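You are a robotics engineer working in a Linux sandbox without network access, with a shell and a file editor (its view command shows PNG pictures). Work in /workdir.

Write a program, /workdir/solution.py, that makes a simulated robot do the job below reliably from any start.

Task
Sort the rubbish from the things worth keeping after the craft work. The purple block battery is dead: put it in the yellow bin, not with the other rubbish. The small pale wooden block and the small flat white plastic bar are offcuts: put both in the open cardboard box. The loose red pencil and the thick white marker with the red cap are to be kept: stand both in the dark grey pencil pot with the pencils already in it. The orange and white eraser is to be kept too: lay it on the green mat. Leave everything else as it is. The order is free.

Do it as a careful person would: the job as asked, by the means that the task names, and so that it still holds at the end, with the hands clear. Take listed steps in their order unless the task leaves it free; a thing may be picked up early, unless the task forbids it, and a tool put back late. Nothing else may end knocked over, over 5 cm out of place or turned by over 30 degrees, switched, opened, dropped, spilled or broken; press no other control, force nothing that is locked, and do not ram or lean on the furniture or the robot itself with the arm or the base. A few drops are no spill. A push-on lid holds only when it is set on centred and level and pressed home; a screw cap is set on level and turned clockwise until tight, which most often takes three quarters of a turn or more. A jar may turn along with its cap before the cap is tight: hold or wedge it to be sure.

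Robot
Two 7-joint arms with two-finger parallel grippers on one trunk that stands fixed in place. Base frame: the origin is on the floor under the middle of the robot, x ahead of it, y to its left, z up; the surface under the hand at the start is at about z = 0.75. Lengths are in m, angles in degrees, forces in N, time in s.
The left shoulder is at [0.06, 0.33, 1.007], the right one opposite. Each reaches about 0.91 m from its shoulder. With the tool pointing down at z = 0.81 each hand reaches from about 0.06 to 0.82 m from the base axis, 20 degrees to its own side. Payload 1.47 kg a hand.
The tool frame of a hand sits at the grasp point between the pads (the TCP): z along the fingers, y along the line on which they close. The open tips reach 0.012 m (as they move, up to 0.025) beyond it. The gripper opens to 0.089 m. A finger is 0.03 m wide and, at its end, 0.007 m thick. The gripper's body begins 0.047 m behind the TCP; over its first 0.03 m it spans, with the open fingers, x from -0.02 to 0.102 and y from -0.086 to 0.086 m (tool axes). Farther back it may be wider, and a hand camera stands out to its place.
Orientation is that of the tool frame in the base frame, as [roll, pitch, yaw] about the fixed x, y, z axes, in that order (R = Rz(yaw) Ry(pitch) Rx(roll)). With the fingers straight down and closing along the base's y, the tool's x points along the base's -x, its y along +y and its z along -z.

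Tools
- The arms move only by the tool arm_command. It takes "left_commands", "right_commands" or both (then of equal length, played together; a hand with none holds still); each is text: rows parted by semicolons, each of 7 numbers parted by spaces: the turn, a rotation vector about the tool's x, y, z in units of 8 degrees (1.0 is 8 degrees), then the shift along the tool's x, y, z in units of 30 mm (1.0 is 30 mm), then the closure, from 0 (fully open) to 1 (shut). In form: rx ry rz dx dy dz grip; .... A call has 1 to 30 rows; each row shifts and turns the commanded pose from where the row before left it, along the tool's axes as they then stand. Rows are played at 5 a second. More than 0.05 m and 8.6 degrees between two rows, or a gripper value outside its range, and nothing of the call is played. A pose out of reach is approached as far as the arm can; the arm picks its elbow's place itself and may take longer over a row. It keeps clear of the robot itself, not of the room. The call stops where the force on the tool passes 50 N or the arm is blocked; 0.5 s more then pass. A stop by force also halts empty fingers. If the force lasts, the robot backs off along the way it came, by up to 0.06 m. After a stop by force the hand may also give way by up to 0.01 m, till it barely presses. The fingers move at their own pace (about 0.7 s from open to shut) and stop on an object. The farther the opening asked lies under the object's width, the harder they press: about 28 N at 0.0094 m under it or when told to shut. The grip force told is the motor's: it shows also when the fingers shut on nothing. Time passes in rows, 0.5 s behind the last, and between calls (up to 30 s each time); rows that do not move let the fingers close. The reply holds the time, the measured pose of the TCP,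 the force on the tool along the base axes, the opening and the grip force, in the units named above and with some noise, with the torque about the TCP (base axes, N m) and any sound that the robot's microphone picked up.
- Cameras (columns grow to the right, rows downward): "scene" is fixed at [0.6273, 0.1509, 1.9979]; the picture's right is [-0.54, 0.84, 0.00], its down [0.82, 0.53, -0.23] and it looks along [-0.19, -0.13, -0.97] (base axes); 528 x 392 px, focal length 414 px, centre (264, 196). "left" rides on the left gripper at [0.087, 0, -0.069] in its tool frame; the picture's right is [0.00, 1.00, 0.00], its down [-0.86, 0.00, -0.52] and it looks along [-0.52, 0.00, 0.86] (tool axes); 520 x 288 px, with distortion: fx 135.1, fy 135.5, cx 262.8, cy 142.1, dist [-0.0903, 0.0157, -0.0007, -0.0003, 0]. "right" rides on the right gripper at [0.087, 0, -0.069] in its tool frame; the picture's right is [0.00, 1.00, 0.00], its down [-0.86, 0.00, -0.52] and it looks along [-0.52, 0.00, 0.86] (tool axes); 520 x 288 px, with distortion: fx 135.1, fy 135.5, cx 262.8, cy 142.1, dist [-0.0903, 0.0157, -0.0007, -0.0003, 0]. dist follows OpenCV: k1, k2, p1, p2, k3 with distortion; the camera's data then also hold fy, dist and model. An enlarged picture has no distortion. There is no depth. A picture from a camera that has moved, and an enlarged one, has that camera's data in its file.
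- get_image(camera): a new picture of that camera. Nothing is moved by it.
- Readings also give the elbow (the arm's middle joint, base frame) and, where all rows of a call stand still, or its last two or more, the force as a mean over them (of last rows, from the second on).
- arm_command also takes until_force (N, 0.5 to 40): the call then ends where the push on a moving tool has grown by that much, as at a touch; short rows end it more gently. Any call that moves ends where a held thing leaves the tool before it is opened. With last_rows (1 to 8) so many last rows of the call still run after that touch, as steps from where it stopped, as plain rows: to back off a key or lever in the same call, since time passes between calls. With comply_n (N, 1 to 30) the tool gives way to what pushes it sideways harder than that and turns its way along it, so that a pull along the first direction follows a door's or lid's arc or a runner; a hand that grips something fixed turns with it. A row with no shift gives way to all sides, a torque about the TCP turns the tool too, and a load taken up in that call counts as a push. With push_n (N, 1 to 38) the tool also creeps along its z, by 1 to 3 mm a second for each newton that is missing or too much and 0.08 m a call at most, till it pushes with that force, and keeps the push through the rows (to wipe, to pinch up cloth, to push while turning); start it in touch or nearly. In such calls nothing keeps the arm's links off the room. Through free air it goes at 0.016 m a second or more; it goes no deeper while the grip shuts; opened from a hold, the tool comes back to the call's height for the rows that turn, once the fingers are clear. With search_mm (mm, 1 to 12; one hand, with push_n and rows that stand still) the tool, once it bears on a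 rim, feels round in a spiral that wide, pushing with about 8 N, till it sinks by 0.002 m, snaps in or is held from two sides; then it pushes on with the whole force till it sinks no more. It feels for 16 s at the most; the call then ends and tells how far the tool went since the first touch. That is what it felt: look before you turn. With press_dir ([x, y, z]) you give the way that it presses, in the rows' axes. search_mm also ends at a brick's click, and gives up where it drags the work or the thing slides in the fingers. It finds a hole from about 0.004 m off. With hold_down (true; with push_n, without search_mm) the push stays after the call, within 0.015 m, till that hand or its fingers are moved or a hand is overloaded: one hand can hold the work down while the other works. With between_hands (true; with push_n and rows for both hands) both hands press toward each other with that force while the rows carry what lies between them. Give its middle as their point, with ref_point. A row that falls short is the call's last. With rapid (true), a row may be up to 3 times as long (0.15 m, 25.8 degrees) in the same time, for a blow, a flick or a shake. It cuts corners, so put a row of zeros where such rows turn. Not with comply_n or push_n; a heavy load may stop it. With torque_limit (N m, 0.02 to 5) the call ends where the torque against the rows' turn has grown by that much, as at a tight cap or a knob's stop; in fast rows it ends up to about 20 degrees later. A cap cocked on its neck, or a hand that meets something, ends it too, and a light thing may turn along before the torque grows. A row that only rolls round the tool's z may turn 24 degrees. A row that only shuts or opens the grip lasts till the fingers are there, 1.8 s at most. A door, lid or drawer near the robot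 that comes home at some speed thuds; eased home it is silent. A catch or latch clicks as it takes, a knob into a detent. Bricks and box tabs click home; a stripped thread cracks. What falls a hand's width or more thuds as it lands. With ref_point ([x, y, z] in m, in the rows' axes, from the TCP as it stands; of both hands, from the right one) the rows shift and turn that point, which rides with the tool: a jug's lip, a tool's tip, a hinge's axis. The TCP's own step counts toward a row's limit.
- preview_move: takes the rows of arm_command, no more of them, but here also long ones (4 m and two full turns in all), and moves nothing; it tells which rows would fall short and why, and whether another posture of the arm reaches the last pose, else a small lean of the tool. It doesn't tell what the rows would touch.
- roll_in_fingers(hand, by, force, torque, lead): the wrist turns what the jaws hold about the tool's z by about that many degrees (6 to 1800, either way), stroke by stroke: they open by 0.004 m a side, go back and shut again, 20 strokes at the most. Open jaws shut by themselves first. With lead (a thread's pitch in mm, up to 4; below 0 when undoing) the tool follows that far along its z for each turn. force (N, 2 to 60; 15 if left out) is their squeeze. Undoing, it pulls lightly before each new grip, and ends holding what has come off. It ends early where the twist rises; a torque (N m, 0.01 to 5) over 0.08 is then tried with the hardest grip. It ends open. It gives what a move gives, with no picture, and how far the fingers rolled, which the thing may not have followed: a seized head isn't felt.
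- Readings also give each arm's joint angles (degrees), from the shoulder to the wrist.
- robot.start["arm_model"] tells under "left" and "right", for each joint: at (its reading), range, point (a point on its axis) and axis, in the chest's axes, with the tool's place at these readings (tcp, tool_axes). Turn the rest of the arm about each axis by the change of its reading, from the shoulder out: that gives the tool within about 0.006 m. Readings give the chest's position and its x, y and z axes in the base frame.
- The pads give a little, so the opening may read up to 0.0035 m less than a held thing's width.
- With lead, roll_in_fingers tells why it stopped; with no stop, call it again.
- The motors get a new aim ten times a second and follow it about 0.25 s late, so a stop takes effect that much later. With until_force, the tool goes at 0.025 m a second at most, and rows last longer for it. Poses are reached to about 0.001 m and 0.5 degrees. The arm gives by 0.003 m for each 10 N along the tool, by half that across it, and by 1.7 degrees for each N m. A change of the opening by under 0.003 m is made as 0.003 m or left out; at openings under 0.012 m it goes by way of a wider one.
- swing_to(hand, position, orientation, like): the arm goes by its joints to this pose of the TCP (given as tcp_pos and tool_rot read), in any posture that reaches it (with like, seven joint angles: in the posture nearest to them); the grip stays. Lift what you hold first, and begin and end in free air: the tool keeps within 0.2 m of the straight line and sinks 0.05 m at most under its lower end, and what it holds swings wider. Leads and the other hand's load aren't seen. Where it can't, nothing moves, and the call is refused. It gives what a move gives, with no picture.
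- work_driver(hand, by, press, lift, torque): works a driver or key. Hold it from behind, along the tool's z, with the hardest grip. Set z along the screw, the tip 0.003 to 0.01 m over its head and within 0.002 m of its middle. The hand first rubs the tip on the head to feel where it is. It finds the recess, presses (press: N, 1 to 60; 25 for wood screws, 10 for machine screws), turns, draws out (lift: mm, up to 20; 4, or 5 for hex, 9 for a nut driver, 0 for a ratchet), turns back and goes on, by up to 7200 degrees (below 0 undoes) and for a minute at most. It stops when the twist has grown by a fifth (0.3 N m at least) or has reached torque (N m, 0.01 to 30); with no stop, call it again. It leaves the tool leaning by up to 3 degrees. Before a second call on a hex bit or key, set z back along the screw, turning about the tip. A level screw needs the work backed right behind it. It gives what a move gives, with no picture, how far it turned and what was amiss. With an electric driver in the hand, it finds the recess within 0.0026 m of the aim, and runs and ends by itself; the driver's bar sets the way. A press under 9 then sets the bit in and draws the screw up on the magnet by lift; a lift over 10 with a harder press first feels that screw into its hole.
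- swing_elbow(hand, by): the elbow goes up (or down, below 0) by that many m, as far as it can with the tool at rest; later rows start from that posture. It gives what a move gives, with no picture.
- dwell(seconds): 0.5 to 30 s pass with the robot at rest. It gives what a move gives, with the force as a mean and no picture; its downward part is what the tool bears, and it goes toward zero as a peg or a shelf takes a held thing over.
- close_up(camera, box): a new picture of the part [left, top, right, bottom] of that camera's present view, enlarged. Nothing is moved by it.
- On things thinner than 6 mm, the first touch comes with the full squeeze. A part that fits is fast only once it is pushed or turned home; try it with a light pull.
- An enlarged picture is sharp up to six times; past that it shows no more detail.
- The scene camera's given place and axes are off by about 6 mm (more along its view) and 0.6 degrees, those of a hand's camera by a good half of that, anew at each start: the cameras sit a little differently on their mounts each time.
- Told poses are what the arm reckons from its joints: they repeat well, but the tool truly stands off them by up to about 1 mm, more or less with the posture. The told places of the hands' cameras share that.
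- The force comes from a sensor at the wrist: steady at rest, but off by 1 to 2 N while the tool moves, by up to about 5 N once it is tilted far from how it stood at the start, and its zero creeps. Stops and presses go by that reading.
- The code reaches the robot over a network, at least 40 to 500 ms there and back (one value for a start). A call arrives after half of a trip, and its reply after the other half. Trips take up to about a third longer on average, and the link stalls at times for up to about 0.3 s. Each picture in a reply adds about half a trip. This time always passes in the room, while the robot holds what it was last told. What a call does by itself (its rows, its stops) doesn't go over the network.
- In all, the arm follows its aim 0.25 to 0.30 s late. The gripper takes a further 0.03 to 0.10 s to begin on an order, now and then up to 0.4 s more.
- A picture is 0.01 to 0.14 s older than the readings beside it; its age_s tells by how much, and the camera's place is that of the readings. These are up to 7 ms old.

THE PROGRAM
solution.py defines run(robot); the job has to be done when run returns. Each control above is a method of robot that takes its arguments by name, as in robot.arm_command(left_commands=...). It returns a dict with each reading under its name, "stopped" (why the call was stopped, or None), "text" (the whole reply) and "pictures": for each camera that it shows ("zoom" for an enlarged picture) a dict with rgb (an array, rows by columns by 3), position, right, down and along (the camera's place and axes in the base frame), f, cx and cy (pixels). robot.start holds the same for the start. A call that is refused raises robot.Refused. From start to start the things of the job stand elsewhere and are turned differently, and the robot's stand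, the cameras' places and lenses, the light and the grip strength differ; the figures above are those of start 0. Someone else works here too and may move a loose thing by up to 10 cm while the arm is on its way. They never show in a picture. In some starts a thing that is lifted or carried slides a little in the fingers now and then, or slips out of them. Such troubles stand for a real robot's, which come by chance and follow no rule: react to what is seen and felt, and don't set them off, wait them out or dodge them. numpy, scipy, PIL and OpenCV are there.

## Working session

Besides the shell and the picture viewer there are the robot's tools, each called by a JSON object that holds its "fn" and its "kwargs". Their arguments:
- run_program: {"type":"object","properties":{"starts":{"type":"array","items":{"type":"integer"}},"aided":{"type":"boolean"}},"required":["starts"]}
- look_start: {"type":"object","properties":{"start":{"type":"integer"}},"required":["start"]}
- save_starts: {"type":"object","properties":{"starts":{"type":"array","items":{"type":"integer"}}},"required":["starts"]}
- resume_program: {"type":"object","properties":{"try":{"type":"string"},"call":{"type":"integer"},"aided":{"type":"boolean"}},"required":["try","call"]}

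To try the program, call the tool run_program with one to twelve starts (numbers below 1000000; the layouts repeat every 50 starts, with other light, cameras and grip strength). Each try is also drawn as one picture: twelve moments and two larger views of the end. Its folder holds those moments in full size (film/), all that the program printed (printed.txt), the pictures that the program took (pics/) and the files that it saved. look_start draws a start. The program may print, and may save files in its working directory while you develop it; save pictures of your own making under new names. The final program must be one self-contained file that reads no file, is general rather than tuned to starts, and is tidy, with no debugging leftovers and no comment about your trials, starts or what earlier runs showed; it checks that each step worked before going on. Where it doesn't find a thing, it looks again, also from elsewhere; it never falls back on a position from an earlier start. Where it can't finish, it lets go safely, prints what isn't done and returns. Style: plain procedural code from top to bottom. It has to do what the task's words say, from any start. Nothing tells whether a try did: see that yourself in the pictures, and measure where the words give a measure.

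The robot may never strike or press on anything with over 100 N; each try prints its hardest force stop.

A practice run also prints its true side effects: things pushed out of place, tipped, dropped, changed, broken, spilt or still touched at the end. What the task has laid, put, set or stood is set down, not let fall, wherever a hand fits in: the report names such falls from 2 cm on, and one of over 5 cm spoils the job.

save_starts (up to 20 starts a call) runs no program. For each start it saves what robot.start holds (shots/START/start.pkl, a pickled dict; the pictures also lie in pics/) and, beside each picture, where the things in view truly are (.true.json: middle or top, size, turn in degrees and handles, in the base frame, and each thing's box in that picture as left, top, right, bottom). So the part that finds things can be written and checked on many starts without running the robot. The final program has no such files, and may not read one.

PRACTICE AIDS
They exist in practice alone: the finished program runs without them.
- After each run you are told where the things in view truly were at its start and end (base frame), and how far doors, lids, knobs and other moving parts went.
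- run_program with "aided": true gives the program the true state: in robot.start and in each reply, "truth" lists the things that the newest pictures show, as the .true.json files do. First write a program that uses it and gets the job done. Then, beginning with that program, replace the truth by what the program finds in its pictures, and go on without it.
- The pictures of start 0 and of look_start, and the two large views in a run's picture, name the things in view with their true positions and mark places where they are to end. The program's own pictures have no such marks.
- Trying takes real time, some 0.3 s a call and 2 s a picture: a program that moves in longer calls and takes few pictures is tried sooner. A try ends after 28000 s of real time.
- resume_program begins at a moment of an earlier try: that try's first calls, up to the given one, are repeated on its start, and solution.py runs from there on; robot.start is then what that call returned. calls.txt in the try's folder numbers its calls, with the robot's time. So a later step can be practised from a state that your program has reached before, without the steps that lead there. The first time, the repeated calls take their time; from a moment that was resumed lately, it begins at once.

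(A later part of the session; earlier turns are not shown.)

```bash
cd /workdir && cat p_see.py p_move.py
```

```text
# ---------------------------------------------------------------- looking about

def calibrate(robot):
    """Let both hands' cameras and the scene camera look at the same table, to find how they are mounted."""
    cameras.update({name: dict(fix=np.zeros(6)) for name in ('scene', *SIDE)})
    views = []
    park(robot)
    for hand, side in SIDE.items():
        for x, y, z, yaw, tilt in ((0.44, 0.08, 1, 10, 0), (0.5, 0.08, 1.05, 90, 15), (0.5, 0.05, 1, 170, 0), (0.46, 0.1, 1, 230, -15)):
            travel(robot, hand, np.array([x, y * side, z, yaw * side, tilt, 0]))
            views.append(enlarged(robot, hand, (135, 20), (390, 160)))
        park(robot)
    tiles = scene_tiles(robot, WORK_AREA)
    fit_mounts(tiles, views)
    wood = top_view([mounted(tile, cameras['scene']['fix']) for tile in tiles], (0.1, 0.42, -0.15, 0.15))['brown'].mean(1)
    room['edge'] = 0.12 + 0.001 * np.argmax(np.convolve(wood, [1] * 20 + [-1] * 20, 'valid'))


def look_at(robot, hand, target, eye, reach):
    """A list with a picture of the target's surroundings, from the hand's camera at the eye point; empty if out of reach."""
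    options = []
    for yaw in range(0, 360, 30):
        tilt = 15 - np.degrees(np.arctan2((target - eye) @ heading(yaw), eye[2] - target[2]))
        pose = np.array([0, 0, 0, yaw, tilt, 0])
        pose[:3] = eye - frame(pose) @ [0.087, 0, -0.069]
        options.append(dict(pose=pose, worth=-2e-5 * abs(nearest_turn(yaw - arms[hand]['pose'][3], 0)) - 1e-4 * abs(tilt - 15)))
    for option in easy(hand, options, np.zeros((0, 3)), HIGH):
        park(robot, [other for other in SIDE if other != hand])
        arms[hand]['grip'] = 0
        travel(robot, hand, option['pose'])
        return shoot(robot, hand, target + ring(reach, 0))
    return []


def nearest_hand(place):
    return min(SIDE, key=lambda hand: apart(place, arms[hand]['shoulder']))


def container_at(place):
    """The name of the container that the place lies in, or None."""
    for name, (_, rim, _) in CONTAINERS.items():
        if name in things:
            centre = things[name]['place']
            if all(abs((place - centre) @ heading(centre[2] + 90 * k)) < rim[k] / 2 for k in (0, 1)):
                return name
    return None


def is_decoy(name, thing):
    """True for a look-alike: one that a close look refused, or that lay there while the thing itself lay elsewhere."""
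    place = thing['place']
    if any(other == name and apart(place, at) < 0.015 for other, at in room['decoys']):
        return True
    return (name in room['origins'] and apart(place, room['origins'][name]) > 0.03 and not container_at(place)
            and any(old['rating'] > 0.6 * thing['rating'] and apart(old['place'], place) < 0.02
                    for old in locate(room['first view'], name, around(place, 0.06))))


def spot(view, name, area):
    """Note the thing where the view shows it best. True if it does show it."""
    found = locate(view, name, area)
    if name in PEN_HOLD and name in things:
        known = heading(things[name]['place'][2])
        found.sort(key=lambda thing: -thing['rating'] * (1.7 if heading(thing['place'][2]) @ known > 0.9 else 1))
    LOG('   # spot', name, 'hand' if view['eye'][2] < 1.5 else 'scene', *['%.2f %s' % (t['rating'], t['place'].round(3)) for t in found[:1]])
    for thing in found:
        container = container_at(thing['place']) if name in HOME else None
        if thing['rating'] > LEAST_RATING[name] * (0.3 if (name, container) == ('battery', 'bin') else 1) and not is_decoy(name, thing):
            if name in HOME:
                beside = placed(outline(thing['size'][0] + 0.02, thing['size'][1] + 0.03, 0), thing['place'])
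                green = sample(view['green'], project(view, beside)[None]).mean()
                thing.update(site=container or ('mat' if green > 0.75 else 'table'), base=FLOOR if green > 0.35 or container else TABLE)
            things[name] = thing
            return True
    return False


def read_room(view):
    """Note the table's edge, the unknown things on it (taken to be as high as wide), and the room on the mat and on the bare top."""
    step, shape = view['step'], view['seen'].shape
    tall, small = np.zeros((2, *shape), np.uint8)
    for name, thing in things.items():
        if name in CONTAINERS:
            points = corners(name)
        elif name == 'pot':
            points = np.vstack([ring(0.036, 0), ring(0.062, 0.15)])
        else:
            points = np.vstack([outline(*thing['size'][:2], z, 1) for z in (0, thing['size'][2])])
        hull = cv2.convexHull(project(view, placed(points, thing['place'])).astype(np.int32))
        cv2.fillConvexPoly(small if name in HOME else tall, hull, 1)
    tall, small = (cv2.dilate(mask, np.ones((round(0.016 / step),) * 2)) > 0 for mask in (tall, small))
    bare, green = (cv2.medianBlur((view[colour] > 0.4).astype(np.uint8), 7) > 0 for colour in ('bare', 'green'))
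    points = on_level(view, np.dstack(np.meshgrid(np.arange(shape[1]), np.arange(shape[0]))).astype(float), TABLE)
    table = view['seen'] & ~tall & (points[..., 0] > room['edge'] + 0.012)

    def depth(mask):
        return cv2.distanceTransform(np.pad(mask & table, 1).astype(np.uint8), cv2.DIST_L2, 3)[1:-1, 1:-1] * step

    inner = depth(~bare & ~small)
    height = np.minimum(2 * cv2.dilate(inner, np.ones((round(0.04 / step),) * 2)), 0.06)
    room['clutter'] = (points + height[..., None] * [0, 0, 1])[::6, ::6][inner[::6, ::6] > 0.001]
    room['spots'] = (points + green[..., None] * [0, 0, FLOOR - TABLE])[::10, ::10].reshape(-1, 3)
    room['mat'] = depth(green)[::10, ::10].ravel()
    room['top'] = np.maximum(room['mat'], depth((bare | small) & ~green)[::10, ::10].ravel())


def survey(robot, names):
    """Find the containers and the named things with the scene camera. What it doesn't show is forgotten."""
    park(robot)
    tiles = scene_tiles(robot, WORK_AREA)
    sides = [shoot(robot, 'scene', placed(ring(0.2, 0.1), [0.38, 0.45 * side, 0])) for side in SIDE.values()]
    view = top_view(tiles[:-1] + sum(sides, []) + tiles[-1:], (0.1, 0.9, -0.85, 0.9))
    room.setdefault('first view', view)
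    SAVE('survey', names, tiles[:-1] + sum(sides, []) + tiles[-1:])
    for name, area in (('box', (0.25, 0.57, 0.15, 0.7)), ('bin', None), ('pot', (0.35, 0.72, -0.1, 0.3))):
        before = things.get(name)
        if spot(view, name, area) and before and apart(before['place'], things[name]['place']) < 0.012:
            things[name] = before
    for name in names:
        things.pop(name, None)
        if spot(view, name, (0.18, 0.78, -0.6, 0.55)) and things[name]['site'] in CONTAINERS:
            del things[name]
    read_room(view)


def look_closely(robot, hand, name, reach):
    """Find the thing anew with the hand's camera, near where it was. True if it is there."""
    thing = things[name]
    height = CONTAINERS[name][2] if name in CONTAINERS else thing['size'][2]
    pictures = shoot(robot, hand, placed(ring(reach, height), thing['place']))
    SAVE('look', name, pictures)
    if not pictures:
        return False
    lowered = dict(pictures[0], eye=pictures[0]['eye'] - [0, 0, thing.get('base', TABLE) - TABLE])
    view = hand_view(lowered, thing['place'], height, reach)
    return any(spot(view, name, around(thing['place'], near)) for near in ([0.002] if name == 'pot' else []) + [reach / 2])


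def hand_view(picture, place, height, reach):
    """The top view of what a hand's picture shows round the place, at that height over the table."""
    gain = (picture['eye'][2] - TABLE) / (picture['eye'][2] - TABLE - height)
    middle = picture['eye'][:2] + (place[:2] - picture['eye'][:2]) * gain
    return top_view([picture], around(middle, (reach + 0.02) * gain), 0.001 if reach * gain > 0.15 else 0.0007)


def inspect_pot(robot):
    """Look into the pot from three sides, for its place and the pens in it."""
    place = things['pot']['place']
    target = np.r_[place[:2], TABLE + POT_HEIGHT + 0.02]
    pictures = sum((look_at(robot, nearest_hand(place), target, target + eye, 0.09) for eye in ring(0.065, 0.21, 3) * [-1, 1, 1]), [])
    SAVE('pot', 'pot', pictures)
    if pictures:
        things['pot']['place'] = place = fit_rim([hand_view(picture, place, POT_HEIGHT, 0.07) for picture in pictures], place)
        things['pot']['pens'] = [(foot - place, top - place, radius) for foot, top, radius in find_pens(pictures, place)]


def seat(robot, hand, load):
    """The load as the held pen sits now, if the ends of its red parts show that it has slid or swung in the fingers."""
    name, arm, radius = load['name'], arms[hand], load['size'][2] / 2
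    pinch = load['centre'] + PEN_HOLD[name] * frame([0, 0, 0, 0, load['tilt'], 0])[0]

    def pen_points(slide, swing, along, out):
        axis, _, face_up = frame([0, 0, 0, 0, load['tilt'] + swing, 0])
        return pinch + np.multiply.outer(along + slide - PEN_HOLD[name], axis) + out * face_up

    bounds = np.vstack([pen_points(0, swing, np.array([-0.09, 0.09]), 0) + [0, swing / 1000, 0] for swing in (-30, 30)])
    pictures = shoot(robot, hand, arm['pose'][:3] + bounds @ arm['axes'].T)
    SAVE('seat', name, pictures, load=load, pose=arm['pose'], axes=arm['axes'])
    _, red, blue = chroma(blur(pictures[0]['rgb'], 0.7))
    red = ramp(red - cameras[hand]['wood'][0], 0.1, 0.45) * ramp(blue, -0.45, -0.25)
    edges, signs = np.array(RED_EDGES[name]).T
    along = edges[:, None, None] + signs[:, None, None] * np.outer([1, -1], [0.0005, 0.002, 0.004, 0.006])
    slides = np.arange(-0.02, 0.0201, 0.0005) if len(edges) > 1 else [0]
    ways = np.array([(slide, swing) for slide in slides for swing in np.arange(-30, 30.1, 0.5)])
    points = np.array([pen_points(*way, along.ravel(), radius) for way in ways])
    on, left, right = (sample(red, project(pictures[0], arm['pose'][:3] + (points + [0, y, 0]) @ arm['axes'].T))
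                       for y in (0, radius + 0.003, -radius - 0.003))
    shares = np.maximum(0, on - np.maximum(left, right)).reshape(len(ways), -1, 2, 4).mean(3)
    ratings = (shares[..., 0] - shares[..., 1]).mean(1)
    small = (np.abs(ways) < [0.006, 4.5]).all(1)
    LOG('seat', name, ratings.max(), *(ways[ratings.argmax()] if ratings.max() > max(0.6, ratings[small].max() + 0.25) else [0, 0]), ratings[small].max(), *ways[ratings.argmax()])
    if ratings.max() < max(0.6, ratings[small].max() + 0.25):
        return load
    slide, swing = ways[ratings.argmax()]
    return dict(load, tilt=load['tilt'] + swing, centre=pen_points(slide, swing, 0, 0))


def confirm(robot, name):
    """Look at the thing from above with a hand's camera. True if it is there; else it was a look-alike."""
    place = things[name]['place']
    target = np.r_[place[:2], TABLE]
    for picture in look_at(robot, nearest_hand(place), target, target + [-0.05, 0, 0.3], 0.12):
        SAVE('search', name, [picture])
        if spot(hand_view(picture, place, 0, 0.12), name, around(place, 0.06)):
            return True
    room['decoys'].append((name, place))
    return False


def search(robot, name):
    """Look for the thing with the hands' cameras: in the containers, then all over the table."""
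    places = [things[other]['place'] for other in sorted(CONTAINERS, key=lambda other: other != HOME.get(name)) if other in things]
    places += [np.array([x, y, 0]) for y in (0, 0.22, -0.22, 0.46, -0.46) for x in (0.34, 0.58)]
    for place in places:
        target = np.r_[place[:2], TABLE]
        for picture in look_at(robot, nearest_hand(place), target, target + [0, 0, 0.36], 0.2 if name in HOME else 0.4):
            SAVE('search', name, [picture])
            if spot(hand_view(picture, place, 0, 0.2 if name in HOME else 0.4), name, around(place, 0.14)):
                return True
    return False


# ---------------------------------------------------------------- moving the arms

def note(reply, yaws=None):
    for hand, arm in arms.items():
        axes = Rotation.from_euler('xyz', reply[hand + '_tool_rot'], degrees=True).as_matrix()
        yaw, tilt, roll = Rotation.from_matrix(np.diag([-1, 1, -1]) @ axes).as_euler('ZYX', degrees=True)
        yaw = nearest_turn(-yaw, (yaws or {}).get(hand, arm['pose'][3]))
        arm.update(pose=np.r_[reply[hand + '_tcp_pos'], yaw, tilt, roll], axes=axes,
                   joints=np.array(reply[hand + '_joint angles']), width=reply[hand + '_width'])
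    return reply


def set_up_arms(start):
    for hand in SIDE:
        model = {key: np.array(value, float) for key, value in start['arm_model'][hand].items()}
        chest, origin = np.array(start['chest axes']), np.array(start['chest position'])
        model.update(point=model['point'] @ chest + origin, tcp=model['tcp'] @ chest + origin,
                     axis=model['axis'] @ chest / np.linalg.norm(model['axis'], axis=1)[:, None],
                     tool_axes=Rotation.from_matrix((model['tool_axes'] @ chest).T).as_matrix())
        arms[hand] = dict(model=model, shoulder=model['point'][1], pose=np.zeros(6), grip=0.0)
    note(start)


def forward(hand, joints):
    """The tool's place and axes, and the joints' points and axes, at these joint angles."""
    model = arms[hand]['model']
    spin, shift, points, axes = np.eye(3), np.zeros(3), [], []
    for point, axis, angle in zip(model['point'], model['axis'], np.radians(joints - model['at'])):
        points.append(spin @ point + shift)
        axes.append(spin @ axis)
        spin = spin @ turn(axis * angle)
        shift = points[-1] - spin @ point
    return spin @ model['tcp'] + shift, spin @ model['tool_axes'], np.array(points), np.array(axes)


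def inverse(hand, joints, pose):
    """The joint angles near the given ones that reach the pose, and the joints' points; else None."""
    wanted = frame(pose)
    for _ in range(12):
        tcp, tool, points, axes = forward(hand, joints)
        miss = np.r_[pose[:3] - tcp, 0.3 * tool @ turn_between(tool, wanted)]
        if np.abs(miss).max() < 5e-4:
            return joints, points
        jacobian = np.vstack([np.cross(axes, tcp - points).T, 0.3 * axes.T])
        joints = joints + np.degrees(jacobian.T @ np.linalg.solve(jacobian @ jacobian.T + 2e-4 * np.eye(6), miss))
    return None


def steps(start, path, step=0.04):
    poses = []
    for end in path:
        count = int(max(np.linalg.norm(end[:3] - start[:3]) / step, np.linalg.norm(end[3:] - start[3:]) / 7.5)) + 1
        poses.extend(np.linspace(start, end, count + 1)[1:])
        start = end
    return poses


def arc(hand, start, end, height, bulge=0.0, stride=0.2):
    """A path that rises to the height, swings round the shoulder and comes down on the end pose."""
    centre = arms[hand]['shoulder']
    ends = [[apart(p, centre), np.arctan2(p[1] - centre[1], p[0] - centre[0]), max(p[2], height), *p[3:]]
            for p in (start, end)]
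    polar = np.linspace(*ends, 2 + int(abs(ends[1][1] - ends[0][1]) / stride))
    polar[:, 0] += bulge * np.sin(np.linspace(0, np.pi, len(polar)))
    return [np.r_[centre[0] + r * np.cos(a), centre[1] + r * np.sin(a), rest] for r, a, *rest in polar] + [end]


def move(robot, hand, path, step=0.04, **options):
    """Follow the path; returns why the arm stopped on the way, or None."""
    arm = arms[hand]
    poses = steps(arm['pose'], path, step)
    poses += poses[-1:] * 2
    for first in range(0, len(poses), 30):
        part = poses[first:first + 30]
        at, axes, rows = arm['pose'][:3], arm['axes'], []
        for pose in steps(arm['pose'], part[:1], step)[:-1] + part:
            rows.append([*np.degrees(turn_between(axes, frame(pose))) / 8, *(pose[:3] - at) @ axes / 0.03, arm['grip']])
            at, axes = pose[:3], frame(pose)
        for rows in (rows[k:k + 30] for k in range(0, len(rows), 30)):
            text = ';'.join(' '.join('%.5f' % value for value in row) for row in rows)
            reply = robot.arm_command(**{hand + '_commands': text}, **options)
            note(reply, {hand: (arm['pose'][3] + part[-1][3]) / 2})
            if reply['stopped']:
                return reply['stopped']
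    if np.linalg.norm(arm['pose'][:3] - poses[-1][:3]) > 0.006 or np.abs(arm['pose'][3:] - poses[-1][3:]).max() > 3:
        return 'fell short'
    return None


def feel(robot, hand, pose, force=4.0):
    """Go gently to the pose; returns why the arm stopped on the way, or None."""
    return move(robot, hand, [pose], step=0.005, until_force=force)


def set_grip(robot, hand, width):
    arms[hand]['grip'] = float(np.clip(1 - width / FULL_WIDTH, 0, 1))
    note(robot.arm_command(**{hand + '_commands': '0 0 0 0 0 0 %.4f' % arms[hand]['grip']}))
    return arms[hand]['width']


# ---------------------------------------------------------------- room for the hand

def tip_length(width):
    return np.sqrt(0.055 ** 2 - (min(width, FULL_WIDTH) / 2 - 0.0085) ** 2) - 0.0294


def hand_boxes(width):
    """The hand as boxes in the tool frame, mirrored in y: low corner, high corner."""
    half, tip = width / 2, tip_length(width)
    return np.array([[-0.015, half, tip - 0.042, 0.015, half + 0.007, tip],
                     [-0.008, half, tip - 0.045, 0.008, half + 0.015, tip - 0.008],
                     [-0.016, -1, -0.05, 0.016, half + 0.02, tip - 0.042],
                     [-0.008, -1, -0.05, 0.008, half + 0.034, tip - 0.054],
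                     [-0.008, -1, -0.075, 0.008, 0.055 + 0.35 * width, tip - 0.061],
                     [-0.025, -1, -0.08, 0.025, 0.052, -0.047],
                     [-0.038, -1, -0.29, 0.038, 0.052, -0.08],
                     [-0.055, -1, -0.122, 0, 0.018, -0.08],
                     [0.075, -1, -0.103, 0.111, 0.02, -0.067],
                     [0, -1, -0.13, 0.095, 0.02, -0.09]])


def gap(points, pose, boxes):
    """The least distance from the boxes to the points, below zero where one lies inside."""
    local = (points - pose[:3]) @ frame(pose)
    local[:, 1] = np.abs(local[:, 1])
    local = local[(local[:, 1] < 0.11) & (np.abs(local[:, 0] - 0.03) < 0.11)]
    if not len(local):
        return 0.025
    out = np.maximum(boxes[:, None, :3] - local, local - boxes[:, None, 3:])
    distance = np.linalg.norm(np.maximum(out, 0), axis=2) + np.minimum(out.max(2), 0)
    return min(0.025, distance.min())


def outline(length, width, height, step=0.006):
    corners = np.array([[-1, -1], [1, -1], [1, 1], [-1, 1], [-1, -1]]) * [length / 2, width / 2]
    edge = np.vstack([np.linspace(a, b, 2 + int(np.linalg.norm(b - a) / step))[1:] for a, b in zip(corners, corners[1:])])
    return np.column_stack([edge, np.full(len(edge), height)])


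def pot_pens():
    """Points along the pens that stand in the pot, and their radii."""
    place = things['pot']['place'] * [1, 1, 0]
    lines = [np.column_stack([place + np.linspace(foot, top, 40), np.full(40, radius)]) for foot, top, radius in things['pot'].get('pens', [])]
    return np.vstack(lines + [np.zeros((0, 4))])


def obstacles(but=None):
    """Points on all that stands on the table, each with the points beneath it: the hand comes from above."""
    tops = [room['clutter'] - (room['clutter'][:, 2:] - TABLE) * [0, 0, room['daring']]]
    for name, thing in things.items():
        if name == 'pot':
            shape = np.vstack([ring(radius, POT_HEIGHT) for radius in (POT_INSIDE, 0.036)])
            pens = pot_pens()
            tops += [pens[:, :3] + pens[:, 3:] * side for side in ([1, 0, 1], [-1, 0, 1], [0, 1, 1], [0, -1, 1])]
        elif name == 'box':
            shape = np.vstack([outline(0.162, 0.203, 0.14), outline(0.172, 0.213, 0.14), outline(0.208, 0.247, 0.13, 0.012)])
        elif name == 'bin':
            shape = np.vstack([outline(0.14, 0.2, 0.125), outline(0.15, 0.235, 0.125)])
        elif name != but:
            shape = outline(*thing['size']) + [0, 0, thing['base'] - TABLE]
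        else:
            continue
        tops.append(placed(shape, thing['place']))
    tops = np.vstack(tops)
    points = np.vstack([tops - [0, 0, depth] for depth in np.arange(0, 0.16, 0.01)])
    points = points[points[:, 2] > TABLE + 0.002]
    cells = np.round(points / 0.003).astype(int) @ [1, 1000, 1000000]
    return points[np.unique(cells, return_index=True)[1]]


def rehearse(hand, joints, start, path, points=np.zeros((0, 3))):
    """The joint angles at the end of the path, or None if the arm can't follow it with ease."""
    limits = arms[hand]['model']['range']
    tall = points[points[:, 2] > TABLE + 0.04][::5]
    for pose in steps(start, path, 0.05):
        found = inverse(hand, joints, pose)
        if found is None:
            return None
        joints, links = found
        wrist, flange = links[5], pose[:3] - 0.247 * frame(pose)[:, 2]
        camera = pose[:3] + frame(pose) @ [0.094, 0, -0.085]
        body = np.vstack([np.linspace(links[3], wrist, 6), flange])
        bases = [apart(np.array([pose[:3], camera, wrist, flange]), arm['shoulder']).min() for arm in arms.values()]
        if ((joints < limits[:, 0] + 10).any() or (joints > limits[:, 1] - 10).any()
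                or min(bases) < 0.17 or np.linalg.norm(wrist - links[1]) > 0.638 or links[3, 2] < 1.05 or body[:, 2].min() < TABLE + 0.09):
            return None
        if body[:, 2].min() < TABLE + 0.23 and len(tall) and np.linalg.norm(tall[:, None] - body, axis=2).min() < 0.06:
            return None
    return joints


def posture(hand, pose):
    """Joint angles with the elbow up that reach the pose, or None."""
    out = pose[:3] - 0.247 * frame(pose)[:, 2] - arms[hand]['shoulder']
    bearing, side = np.degrees(np.arctan2(out[1], out[0])), SIDE[hand]
    wrist = np.clip(side * (pose[3] - bearing) - 180, -150, 150)
    joints = np.array([-side * bearing, 10, 0, 110, 0, 60, wrist])
    start = np.r_[forward(hand, joints)[0], bearing + side * (wrist + 180), 0, 0]
    return rehearse(hand, joints, start, [pose])


def unwound(hand, pose):
    """The pose with each yaw, a full turn apart, that the wrist may have for it."""
    yaws = (pose[3] % 360 + np.array([-720, -360, 0, 360])) * SIDE[hand]
    return [np.r_[pose[:3], yaw * SIDE[hand], pose[4:]] for yaw in yaws if -90 < yaw < 340]


def strain(hand, pose):
    """A small cost for a wrist that is far from the middle of its turn, or a long reach."""
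    out = pose[:2] - arms[hand]['shoulder'][:2]
    twist = SIDE[hand] * (pose[3] - np.degrees(np.arctan2(out[1], out[0]))) - 180
    return 0.004 * (twist / 150) ** 4 + 0.05 * max(0, np.linalg.norm(out) - 0.55)


def travel(robot, hand, pose):
    """Bring the empty hand to the pose, over all that stands on the table and with the elbow up."""
    arm = arms[hand]
    if apart(arm['pose'], pose) < 0.012 and np.abs(arm['pose'][3:] - pose[3:]).max() < 12:
        return move(robot, hand, [pose])
    path = arc(hand, arm['pose'], pose, HIGH, stride=1.2)
    if arm['pose'][2] < HIGH - 0.02:
        move(robot, hand, path[:1])
    for stop in path[1:-1]:
        joints = posture(hand, stop)
        angles = Rotation.from_matrix(frame(stop)).as_euler('xyz', degrees=True).tolist()
        if joints is None and stop is not path[-2]:
            continue
        try:
            like = (arm['joints'] if joints is None else joints).tolist()
            note(robot.swing_to(hand=hand, position=stop[:3].tolist(), orientation=angles, like=like), {hand: stop[3]})
        except robot.Refused as e:
            LOG('REFUSED', e)
            move(robot, hand, arc(hand, arm['pose'], stop, HIGH))
    return move(robot, hand, [pose])


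def park(robot, hands=tuple(SIDE)):
    """Take the arms off the table and out of the scene camera's way."""
    for hand in hands:
        pose = np.array([0.08, 0.74 * SIDE[hand], 1.05, 267 * SIDE[hand], 0, 0])
        if apart(arms[hand]['pose'], pose) > 0.02:
            travel(robot, hand, pose)
```

```bash
cd /workdir && cat p_job.py
```

```text
# ---------------------------------------------------------------- choosing grips and places

def easy(hand, options, points, height, origin=None):
    """Yield the options (a pose, its worth and more) that the arm gets to with ease, the best first."""
    options = [dict(option, pose=pose, worth=option['worth'] - strain(hand, pose), hand=hand)
               for option in options for pose in unwound(hand, option['pose'])
               if apart(pose[:3] - 0.247 * frame(pose)[:, 2], arms[hand]['shoulder']) < 0.71]
    tried = np.zeros((0, 6))
    for option in sorted(options, key=lambda option: -option['worth']):
        pose = option['pose']
        if len(tried) < 80 and not (np.abs(tried - pose) < [0.02, 0.02, 0.02, 5, 5, 5]).all(1).any():
            tried = np.vstack([tried, pose])
            if origin:
                joints = rehearse(hand, origin['joints'], origin['pose'], arc(hand, origin['pose'], pose, height), points)
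            else:
                above = raised(pose, max(0, height - pose[2]))
                joints = posture(hand, above)
                joints = None if joints is None else rehearse(hand, joints, above, [pose], points)
            if joints is not None:
                yield dict(option, joints=joints)


def grip_pose(thing, quarter, tilt, roll, along):
    """The pose that takes the thing with the lowest corner of the finger tips just clear of its rest."""
    length, width, height = thing['size']
    across = length if quarter % 2 else width
    pose = np.array([0, 0, 0, thing['place'][2] + 90 * quarter, tilt, roll])
    corner = frame(pose) @ [-0.015 * np.sign(tilt), 0, tip_length(across)]
    level = thing['base'] + max(0.001 + (across / 2 + 0.012) * abs(np.sin(np.radians(roll))), height - 0.019)
    pose[:3] = np.r_[thing['place'][:2], level] + along * heading(pose[3]) - corner
    return pose, across


def grips(hand, name, thing, points, to_stand):
    """Yield the ways to take the thing, the best first. A pen that is to stand is taken aslant by its top end."""
    length, width, height = thing['size']
    if to_stand:
        ways = [((0, tilt, 0, PEN_HOLD[name]), 0.01 * k) for k, tilt in enumerate(PEN_TILTS)]
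    else:
        shifts = (0, length / 4, -length / 4) + ((0.05, -0.05) if name in PEN_HOLD else ()) if length > 0.04 else (0,)
        ways = [((quarter, tilt, roll, shift - 0.008 * np.sign(tilt)), 4e-4 * abs(tilt) + 7e-4 * abs(roll) + 0.3 * abs(shift))
                for quarter in range(4) for tilt in (0, 15, -15, 30, -30) for roll in (0, 7, -7, 14, -14, 21, -21)
                for shift in (shifts if quarter % 2 == 0 else (0,))]
    near = points[apart(points, thing['place']) < 0.35]
    options = []
    for way, cost in ways:
        pose, across = grip_pose(thing, *way)
        cost += 0.012 * sum(apart(pose, miss) < 0.015 and np.abs(nearest_turn(pose - miss, 0)[3:]).max() < 12 for miss in room['misses'])
        askew = (across + 0.012) * abs(np.sin(np.radians(way[2])))
        if across < 0.065 and askew + 0.002 < height * (0.5 if name in PEN_HOLD else 0.7):
            for play in (0.012,) if way[2] else (0.022, 0.012):
                clear = gap(near, pose, hand_boxes(across + play))
                if clear > (0.006 if to_stand else 0.001):
                    worth = min(clear, 0.012) + play / 6 - cost - (0.02 if across > 0.03 else 0)
                    options.append(dict(pose=pose, worth=worth, across=across, opening=across + play, way=way))
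    return easy(hand, options, points, HIGH)


def load_of(name, thing, pose):
    """How the thing sits in a hand that took it in this pose."""
    length, width, height = thing['size']
    across = abs(np.sin(np.radians(thing['place'][2] - pose[3]))) > 0.7
    centre = (np.r_[thing['place'][:2], thing['base'] + height / 2] - pose[:3]) @ frame(pose) * [1, 0, 1]
    return dict(name=name, size=thing['size'], centre=centre, tilt=pose[4], twist=thing['place'][2] - pose[3],
                width=length if across else width, length=width if across else length)


def pose_to_lay(load, x, y, base, yaw):
    pose = np.array([x, y, base + load['size'][2] / 2, yaw, load['tilt'], 0])
    pose[:3] -= frame(pose) @ load['centre']
    return pose


def laying_gap(load, pose, points):
    """The room round the hand and round what it holds, as it lays it down in this pose."""
    middle = np.r_[pose[:3] + frame(pose) @ load['centre'], pose[3], 0, 0]
    half = np.array([load['length'], load['width'], load['size'][2]]) / 2
    return min(gap(points, pose, hand_boxes(load['width'] + 0.008)), gap(points, middle, np.r_[-half, half][None]))


def container_options(load, container, points):
    place = things[container]['place']
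    near = points[apart(points, place) < 0.17]
    taken = [thing['place'] for thing in things.values() if thing.get('site') == container]
    for drop in np.arange(0, 0.045, 0.008):
        options = []
        for yaw in place[2] + np.arange(0, 360, 15):
            spots = placed(grid(-0.04, 0.041, -0.07, 0.071, 0.01, 0).reshape(-1, 3), place)
            spots = spots[np.abs((spots - np.r_[place[:2], 0]) @ heading(yaw + 90)) < 0.021]
            poses = [pose_to_lay(load, x, y, FLOOR + drop, yaw) for x, y, _ in spots]
            clear = [laying_gap(load, pose, near) - 0.02 * apart(pose, place) for pose in poses]
            if max(clear) > 0.005:
                pose = poses[np.argmax(clear)]
                spare = min([0.06] + [apart(pose, other) for other in taken])
                options.append(dict(pose=pose, worth=max(clear) + 0.2 * spare, drop=drop))
        if options:
            return options
    return []


def free_spots(area, load, radius):
    """Spots of the area ('mat' or 'top') with nothing within the radius, and the room that each has."""
    spots, free = room['spots'], room[area]
    for name in HOME:
        if name in things and name != load['name']:
            free = np.minimum(free, apart(spots, things[name]['place']) - things[name]['size'][0] / 2)
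    chosen = (free > radius) & within(spots, WORK_AREA)
    return spots[chosen], free[chosen]


def mat_options(load, points):
    spots, free = free_spots('mat', load, 0.04)
    options = []
    for spot, spare in zip(spots, free):
        for yaw in range(0, 360, 45):
            pose = pose_to_lay(load, spot[0], spot[1], FLOOR, yaw)
            options.append(dict(pose=pose, worth=0.3 * min(spare, 0.06) - 0.05 * spot[0]))
    options.sort(key=lambda option: -option['worth'])
    return [option for option in options[:800] if laying_gap(load, option['pose'], points) > 0.015]


def channels(radius):
    """Spots in the pot, each the best near it, where an upright pen passes the others, with the room left."""
    centre = things['pot']['place'] * [1, 1, 0]
    spots = grid(*around(centre, 0.03), 0.001, 0).reshape(-1, 3)
    spots = spots[apart(spots, centre) < POT_INSIDE - radius - 0.0005]
    pens = pot_pens()
    clear = POT_INSIDE - apart(spots, centre)
    if len(pens):
        clear = np.minimum(clear, (apart(spots[:, None], pens) - pens[:, 3]).min(1))
    for spot in room['jams']:
        clear = clear - 0.004 * (apart(spots, centre + spot) < 0.005)
    found = []
    for k in np.argsort(-clear):
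        if len(found) < 6 and all(apart(spots[k], spot) > 0.012 for spot, _ in found):
            found.append((spots[k], clear[k] - radius))
    return found


def pose_to_stand(load, spot, yaw):
    pose = np.array([spot[0], spot[1], FLOOR + load['size'][0] / 2, yaw, load['tilt'] - 90, 0])
    pose[:3] -= frame(pose) @ load['centre']
    return pose


def pot_options(load, points):
    near = points[apart(points, things['pot']['place']) < 0.3]
    options = []
    for spot, spare in channels(load['size'][2] / 2):
        for yaw in range(0, 360, 6):
            choices = []
            for drop in (0, 0.007, 0.014):
                pose = raised(pose_to_stand(load, spot, yaw), drop)
                clear = gap(near, pose, hand_boxes(load['width'] + 0.006))
                worth = min(clear, 0.005) + 0.1 * clear + 2 * min(spare, 0.002) - 0.15 * drop
                choices.append(dict(pose=pose, spot=spot, drop=drop, worth=worth, clear=clear, spare=spare))
            options.append(max(choices, key=lambda option: option['worth']))
    return [option for option in options if option['clear'] > -0.006]


def goal_of(option, load, site):
    """The option as a goal: it tells where the load's middle is to end, however it then sits in the hand."""
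    return option and dict(option, site=site, middle=option['pose'][:3] + frame(option['pose']) @ load['centre'])


def best_home(hand, load, points, origin):
    home = HOME[load['name']]
    if home == 'pot':
        options = pot_options(load, points)
    elif home == 'mat':
        options = mat_options(load, points)
    else:
        options = container_options(load, home, points)
    return goal_of(next(easy(hand, options, points, HOVER[home], origin), None), load, home)


def takers(name):
    """The hands that reach the thing's home."""
    return [hand for hand in SIDE if HOME[name] == 'mat' or apart(things[HOME[name]]['place'], arms[hand]['shoulder']) < 0.75]


def direct_job(name, thing, points):
    """The best grip with which one hand takes the thing all the way home, or None."""
    jobs = []
    for hand in takers(name):
        tried = set()
        for grip in grips(hand, name, thing, points, name in PEN_HOLD):
            if len(tried) < 3 and (grip['way'][1], grip['across']) not in tried:
                tried.add((grip['way'][1], grip['across']))
                home = best_home(hand, load_of(name, thing, grip['pose']), points, grip)
                if home:
                    jobs.append(dict(grip, worth=grip['worth'] + home['worth'], goal=home))
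                    break
    return max(jobs, key=lambda job: job['worth'], default=None)


def best_stage(hand, load, points, origin):
    """A free place where this hand can lay its load for a grip that takes it home."""
    name = load['name']
    taker = min(takers(name) or [hand], key=lambda other: apart(things.get(HOME[name], things['pot'])['place'], arms[other]['shoulder']))
    spots, free = free_spots('top', load, load['size'][0] / 2 + 0.008)
    cost = sum(np.abs(apart(spots, arms[other]['shoulder']) - 0.42) for other in (hand, taker)) - 2 * np.minimum(free, 0.11)
    tried = []
    for spot in spots[np.argsort(cost)]:
        if len(tried) >= 12 or any(apart(spot, other) < 0.04 for other in tried):
            continue
        tried.append(spot)
        options = []
        for yaw in range(0, 360, 15 if name in PEN_HOLD else 45):
            thing = dict(place=np.r_[spot[:2], yaw + load['twist']], size=load['size'], base=spot[2])
            pose = pose_to_lay(load, *spot, yaw)
            if laying_gap(load, pose, points) > 0.012:
                for other in takers(name):
                    grip = next(grips(other, name, thing, points, name in PEN_HOLD), None)
                    options += [dict(pose=pose, worth=grip['worth'])] if grip else []
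        for stage in easy(hand, options, points, HOVER['table'], origin):
            return goal_of(stage, load, 'table')
    return None


def choose_job(name):
    """A grip and a goal: the thing's home if one hand can take it there, else a place to take it from anew."""
    thing, points = things[name], obstacles(name)
    job = direct_job(name, thing, points)
    if job:
        return job
    choices = [next(grips(hand, name, thing, points, False), None) for hand in SIDE]
    for grip in sorted(filter(None, choices), key=lambda grip: -grip['worth']):
        stage = best_stage(grip['hand'], load_of(name, thing, grip['pose']), points, grip)
        if stage:
            return dict(grip, goal=stage)
    return None


# ---------------------------------------------------------------- taking and setting down

def back_off(robot, hand):
    pose = arms[hand]['pose']
    move(robot, hand, [raised(pose, 0.03)], step=0.01)
    move(robot, hand, [raised(pose, max(0.04, 0.98 - pose[2]))])


def approach(robot, name):
    """Bring an open hand over the thing, as a hand's camera shows it. Returns the job and the grip's pose, or None."""
    confirmed = False
    for _ in range(5):
        job = choose_job(name)
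        if job is None:
            confirm(robot, name)
            return None
        hand, planned = job['hand'], things[name]['place']
        LOG('job', name, hand, job['pose'], job['way'][:3], job['opening'], job['goal']['site'])
        park(robot, [other for other in SIDE if other != hand])
        arms[hand]['grip'] = 1 - job['opening'] / FULL_WIDTH
        travel(robot, hand, raised(job['pose'], 0.07))
        if not look_closely(robot, hand, name, things[name]['size'][0] / 2 + 0.045) and not confirmed:
            confirmed = confirm(robot, name)
            if confirmed:
                continue
            return None
        thing = things[name]
        thing['place'][2] = nearest_turn(thing['place'][2], planned[2], 360 if name in PEN_HOLD else 180)
        pose, across = grip_pose(thing, *job['way'])
        pose[3] = nearest_turn(pose[3], job['pose'][3])
        if apart(pose, job['pose']) < 0.006 and abs(pose[3] - job['pose'][3]) < 10 and across == job['across']:
            return job, pose
    return None


def straddle(robot, job, pose, height):
    """Lower the open fingers to the thing's rest, on both sides of it. True if nothing was in their way."""
    hand = job['hand']
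    if move(robot, hand, [raised(pose, 0.06)]) or move(robot, hand, [raised(pose, 0.012)], step=0.01, until_force=5):
        return False
    for opening in [job['opening']] + [job['across'] + 0.004] * (height < 0.008):
        if opening < job['opening']:
            set_grip(robot, hand, opening)
        touched = feel(robot, hand, raised(pose, -0.006 if height < 0.02 else 0))
        if arms[hand]['pose'][2] > pose[2] + 0.005:
            return False
        if touched:
            move(robot, hand, [raised(arms[hand]['pose'], tip_length(job['across']) - tip_length(opening) + 0.0008)])
    return True


def take(robot, name, job, pose):
    """Close the hand on the thing. Returns the load, or None with the hand empty and clear."""
    hand, thing = job['hand'], things[name]
    if straddle(robot, job, pose, thing['size'][2]):
        width = set_grip(robot, hand, 0)
        LOG('grip', name, 'dz', arms[hand]['pose'][2] - pose[2], 'width', width)
        for size in [thing['size']] + [size for size, _ in LOOKS[name] if size[0] == thing['size'][0]]:
            load = load_of(name, dict(thing, size=size), arms[hand]['pose'])
            if abs(width - load['width']) < 0.004:
                room['origins'].setdefault(name, thing['place'])
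                return dict(load, gripped=width)
        set_grip(robot, hand, job['opening'])
    LOG('take failed', name, arms[hand]['pose'] - pose)
    room['misses'].append(pose)
    back_off(robot, hand)
    return None


def holding(hand, load):
    return arms[hand]['width'] > min(load['gripped'] - 0.004, 0.6 * load['gripped'])


def low_route(hand, load, end, bulge, points):
    """A path to the end pose that keeps the hand and its load just over what lies beneath them."""
    start = arms[hand]['pose']
    path = np.array([start] + steps(start, arc(hand, start * [1, 1, 0, 1, 1, 1] + [0, 0, end[2], 0, 0, 0], end, 0, bulge)[1:], 0.025))
    body = np.vstack([outline(load['length'], load['width'], z * load['size'][2], 1) for z in (-0.5, 0.5)])
    body = load['centre'] + body @ frame([0, 0, 0, 0, load['tilt'], 0])
    boxes = np.vstack([hand_boxes(load['width']), np.r_[body.min(0), body.max(0)]])
    for pose in path:
        near = points[apart(points, pose) < 0.25]
        pose[2] = FLOOR + 0.03 - (body @ frame(pose)[2]).min()
        while gap(near, pose, boxes) < 0.02:
            pose[2] += 0.015
    path[0, 2], path[-1, 2] = max(path[0, 2], start[2]), max(path[-1, 2], end[2])
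    way = np.r_[0, np.cumsum(apart(path[1:], path[:-1]))]
    path[:, 2] = (path[:, 2] - np.maximum(0, 1.3 * np.abs(way - way[:, None]) - 0.02)).max(1)
    return [*path, end]


def carry(robot, hand, load, end):
    """Bring the load to the pose, low and off the table's edge and the containers if the arm can. True if it got there."""
    arm, points = arms[hand], obstacles(load['name'])

    def risk(bulge):
        under = np.array(steps(arm['pose'], arc(hand, arm['pose'], end, 0, bulge), 0.01))
        under = under[np.r_[True, apart(under[1:], under[:-1]) > 0.002]]
        return 20 * abs(bulge) + (under[:, 0] < room['edge'] + 0.06).sum() + sum(
            4 * np.maximum(0, 1 - apart(under, things[name]['place']) / radius).sum()
            for name, radius in (('pot', 0.13), ('bin', 0.16), ('box', 0.17)) if name != HOME[load['name']] and name in things)

    path = [end]
    if apart(arm['pose'], end) > 0.02 or np.abs(arm['pose'][3:] - end[3:]).max() > 15:
        routes = (low_route(hand, load, end, bulge, points) for bulge in sorted(np.arange(-0.16, 0.17, 0.04), key=risk)[:5])
        path = next((route for route in routes if rehearse(hand, arm['joints'], arm['pose'], route, points) is not None),
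                    arc(hand, arm['pose'], end, HOVER['pot' if end[4] < load['tilt'] - 45 else 'table']))
    lifted = steps(arm['pose'], [raised(arm['pose'], 0.02)], 0.011) if path[0][2] > arm['pose'][2] + 0.02 else []
    LOG('carry', len(path), np.round(np.array(path)[::3, 2] - TABLE, 2))
    return move(robot, hand, lifted + path, step=0.045) is None and holding(hand, load)


def let_go(robot, hand, load):
    set_grip(robot, hand, max(arms[hand]['width'], load['gripped']) + 0.009)
    back_off(robot, hand)


def aim(load, goal):
    """The hand's pose that puts the load at the goal."""
    pose = np.r_[goal['middle'], goal['pose'][3], load['tilt'] - 90 * (goal['site'] == 'pot'), 0]
    pose[:3] -= frame(pose) @ load['centre']
    return pose


def check_site(robot, hand, goal):
    """Look at the goal's container from over it. Returns the goal as the container stands now, and if it was seen."""
    site = goal['site']
    before = things[site]
    if not look_closely(robot, hand, site, 0.12 if site == 'pot' else 0.2):
        return goal, False
    was, now = before['place'], things[site]['place']
    now[2] = was[2] if site == 'pot' else nearest_turn(now[2], was[2], 180)
    LOG('site', site, now - was)
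    if apart(now, was) < {'pot': 0.01, 'bin': 0.01, 'box': 0.001}[site]:
        now = was
    things[site] = dict(before, place=now)
    middle = placed((goal['middle'] - [*was[:2], TABLE]) @ turn([0, 0, np.radians(was[2])]), now)
    return dict(goal, middle=middle, pose=goal['pose'] + [0, 0, 0, now[2] - was[2], 0, 0]), True


def lower(robot, hand, load, goal, sure):
    """Lower the load till it touches. Returns how far short of the goal that was."""
    pose, stopped = aim(load, goal), None
    if goal['site'] == 'pot':
        inward = np.r_[things['pot']['place'][:2] - goal['middle'][:2], 0, 0, 0, 0] * 0.2
        depth = POT_HEIGHT - 0.003 - goal['drop']
        move(robot, hand, [raised(pose + inward, arms[hand]['pose'][2] - pose[2])])
        way_in = [raised(pose + inward, depth - 0.006), raised(pose, depth - 0.016), raised(pose, 0.012)]
        stopped = move(robot, hand, way_in, step=0.01, until_force=4)
    elif arms[hand]['pose'][2] > pose[2] + 0.035:
        above = raised(pose, arms[hand]['pose'][2] - pose[2])
        stopped = move(robot, hand, [above, raised(pose, 0.02)], step=0.03, **({} if sure else {'until_force': 4}))
    if not stopped:
        feel(robot, hand, raised(pose, 0 if goal.get('drop') else -0.01))
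    LOG('lowered', load['name'], arms[hand]['pose'][2] - pose[2], arms[hand]['width'])
    return arms[hand]['pose'][2] - pose[2]


def deliver(robot, job, taken):
    """Set the load down at the job's goal. True if it was; else it has slipped out or is put back."""
    hand, name, goal, load = job['hand'], taken['name'], job['goal'], taken
    site, origin = goal['site'], dict(pose=arms[hand]['pose'], middle=np.r_[things[name]['place'][:2], FLOOR + load['size'][2] / 2], site='table')
    for attempt in range(5):
        if goal is None or not holding(hand, load):
            break
        pose, sure = aim(load, goal), False
        LOG('goal', name, pose, *['%s %.4f' % (k, goal[k]) for k in ('worth', 'drop', 'clear', 'spare') if k in goal])
        if carry(robot, hand, load, raised(pose, HOVER[site] - pose[2] if site in things else 0.03)):
            if site in things:
                goal, sure = check_site(robot, hand, goal)
            if site == 'pot':
                load = seat(robot, hand, taken)
            change = aim(load, goal) - pose
            if np.linalg.norm(change[:3]) < 0.02 and abs(change[3]) < 6 and abs(change[4]) < 3:
                if lower(robot, hand, load, goal, sure) < 0.012 + 0.005 * attempt and holding(hand, load):
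                    let_go(robot, hand, load)
                    things[name] = dict(size=load['size'], base=FLOOR, site=site, place=np.r_[goal['middle'][:2], pose[3] + load['twist']])
                    return True
                if site == 'pot':
                    room['jams'].append((goal['middle'] - things['pot']['place']) * [1, 1, 0])
                move(robot, hand, [raised(arms[hand]['pose'], max(0.03, HOVER[site] - arms[hand]['pose'][2]))], step=0.02)
        if holding(hand, load):
            goal = (best_stage if site == 'table' else best_home)(hand, load, obstacles(name), arms[hand])
    LOG('deliver failed', name, arms[hand]['width'])
    if holding(hand, load):
        carry(robot, hand, load, raised(aim(load, origin), 0.03))
        lower(robot, hand, load, origin, False)
    let_go(robot, hand, load)
    if site == 'pot':
        del things['pot']['pens']
    return False


# ---------------------------------------------------------------- the job

def arrived(robot, hand, name):
    """Look whether the thing that was just let go is at its home."""
    if name in PEN_HOLD:
        del things[name]
        count = len(things['pot']['pens'])
        inspect_pot(robot)
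        return len(things['pot']['pens']) > count
    return look_closely(robot, hand, name, 0.09) and things[name]['site'] == HOME[name]


def bring_home(robot, name, loose):
    """Find the thing and take it home, trying again after a slip or a miss. True once it is there."""
    home, set_down, room['decoys'] = HOME[name], False, []
    for _ in range(8):
        survey(robot, loose)
        for needed in ('pot', home):
            if needed != 'mat' and needed not in things and not search(robot, needed):
                return False
        if 'pens' not in things['pot']:
            inspect_pot(robot)
        if name not in things and (set_down or not search(robot, name)):
            return set_down
        refused = len(room['decoys'])
        ready = approach(robot, name)
        if not ready and len(room['decoys']) == refused:
            return set_down or things[name]['site'] == home
        load = ready and take(robot, name, *ready)
        if load:
            set_down = deliver(robot, ready[0], load) and things[name]['site'] == home
            if set_down and arrived(robot, ready[0]['hand'], name):
                return True
    return set_down


def strays(robot, names):
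    """Those of the things that the cameras show lying away from their homes."""
    survey(robot, list(HOME))
    return [name for name in names if name in things and things[name]['site'] != HOME[name]
            and confirm(robot, name) and things[name]['site'] != HOME[name]]


def run(robot):
    things.clear()
    room.clear()
    room.update(jams=[], misses=[], decoys=[], origins={}, edge=0)
    set_up_arms(robot.start)
    calibrate(robot)
    loose = list(HOME)
    for daring in (0, 0.4, 0.7):
        room['daring'] = daring
        for name in loose[:]:
            if bring_home(robot, name, loose):
                loose.remove(name)
                LOG('DONE', name)
        loose += strays(robot, [name for name in HOME if name not in loose])
        if not loose:
            break
    park(robot)
    for name in loose:
        print('Not done: the %s is not %s the %s.' % (name, 'on' if HOME[name] == 'mat' else 'in', HOME[name]))
```

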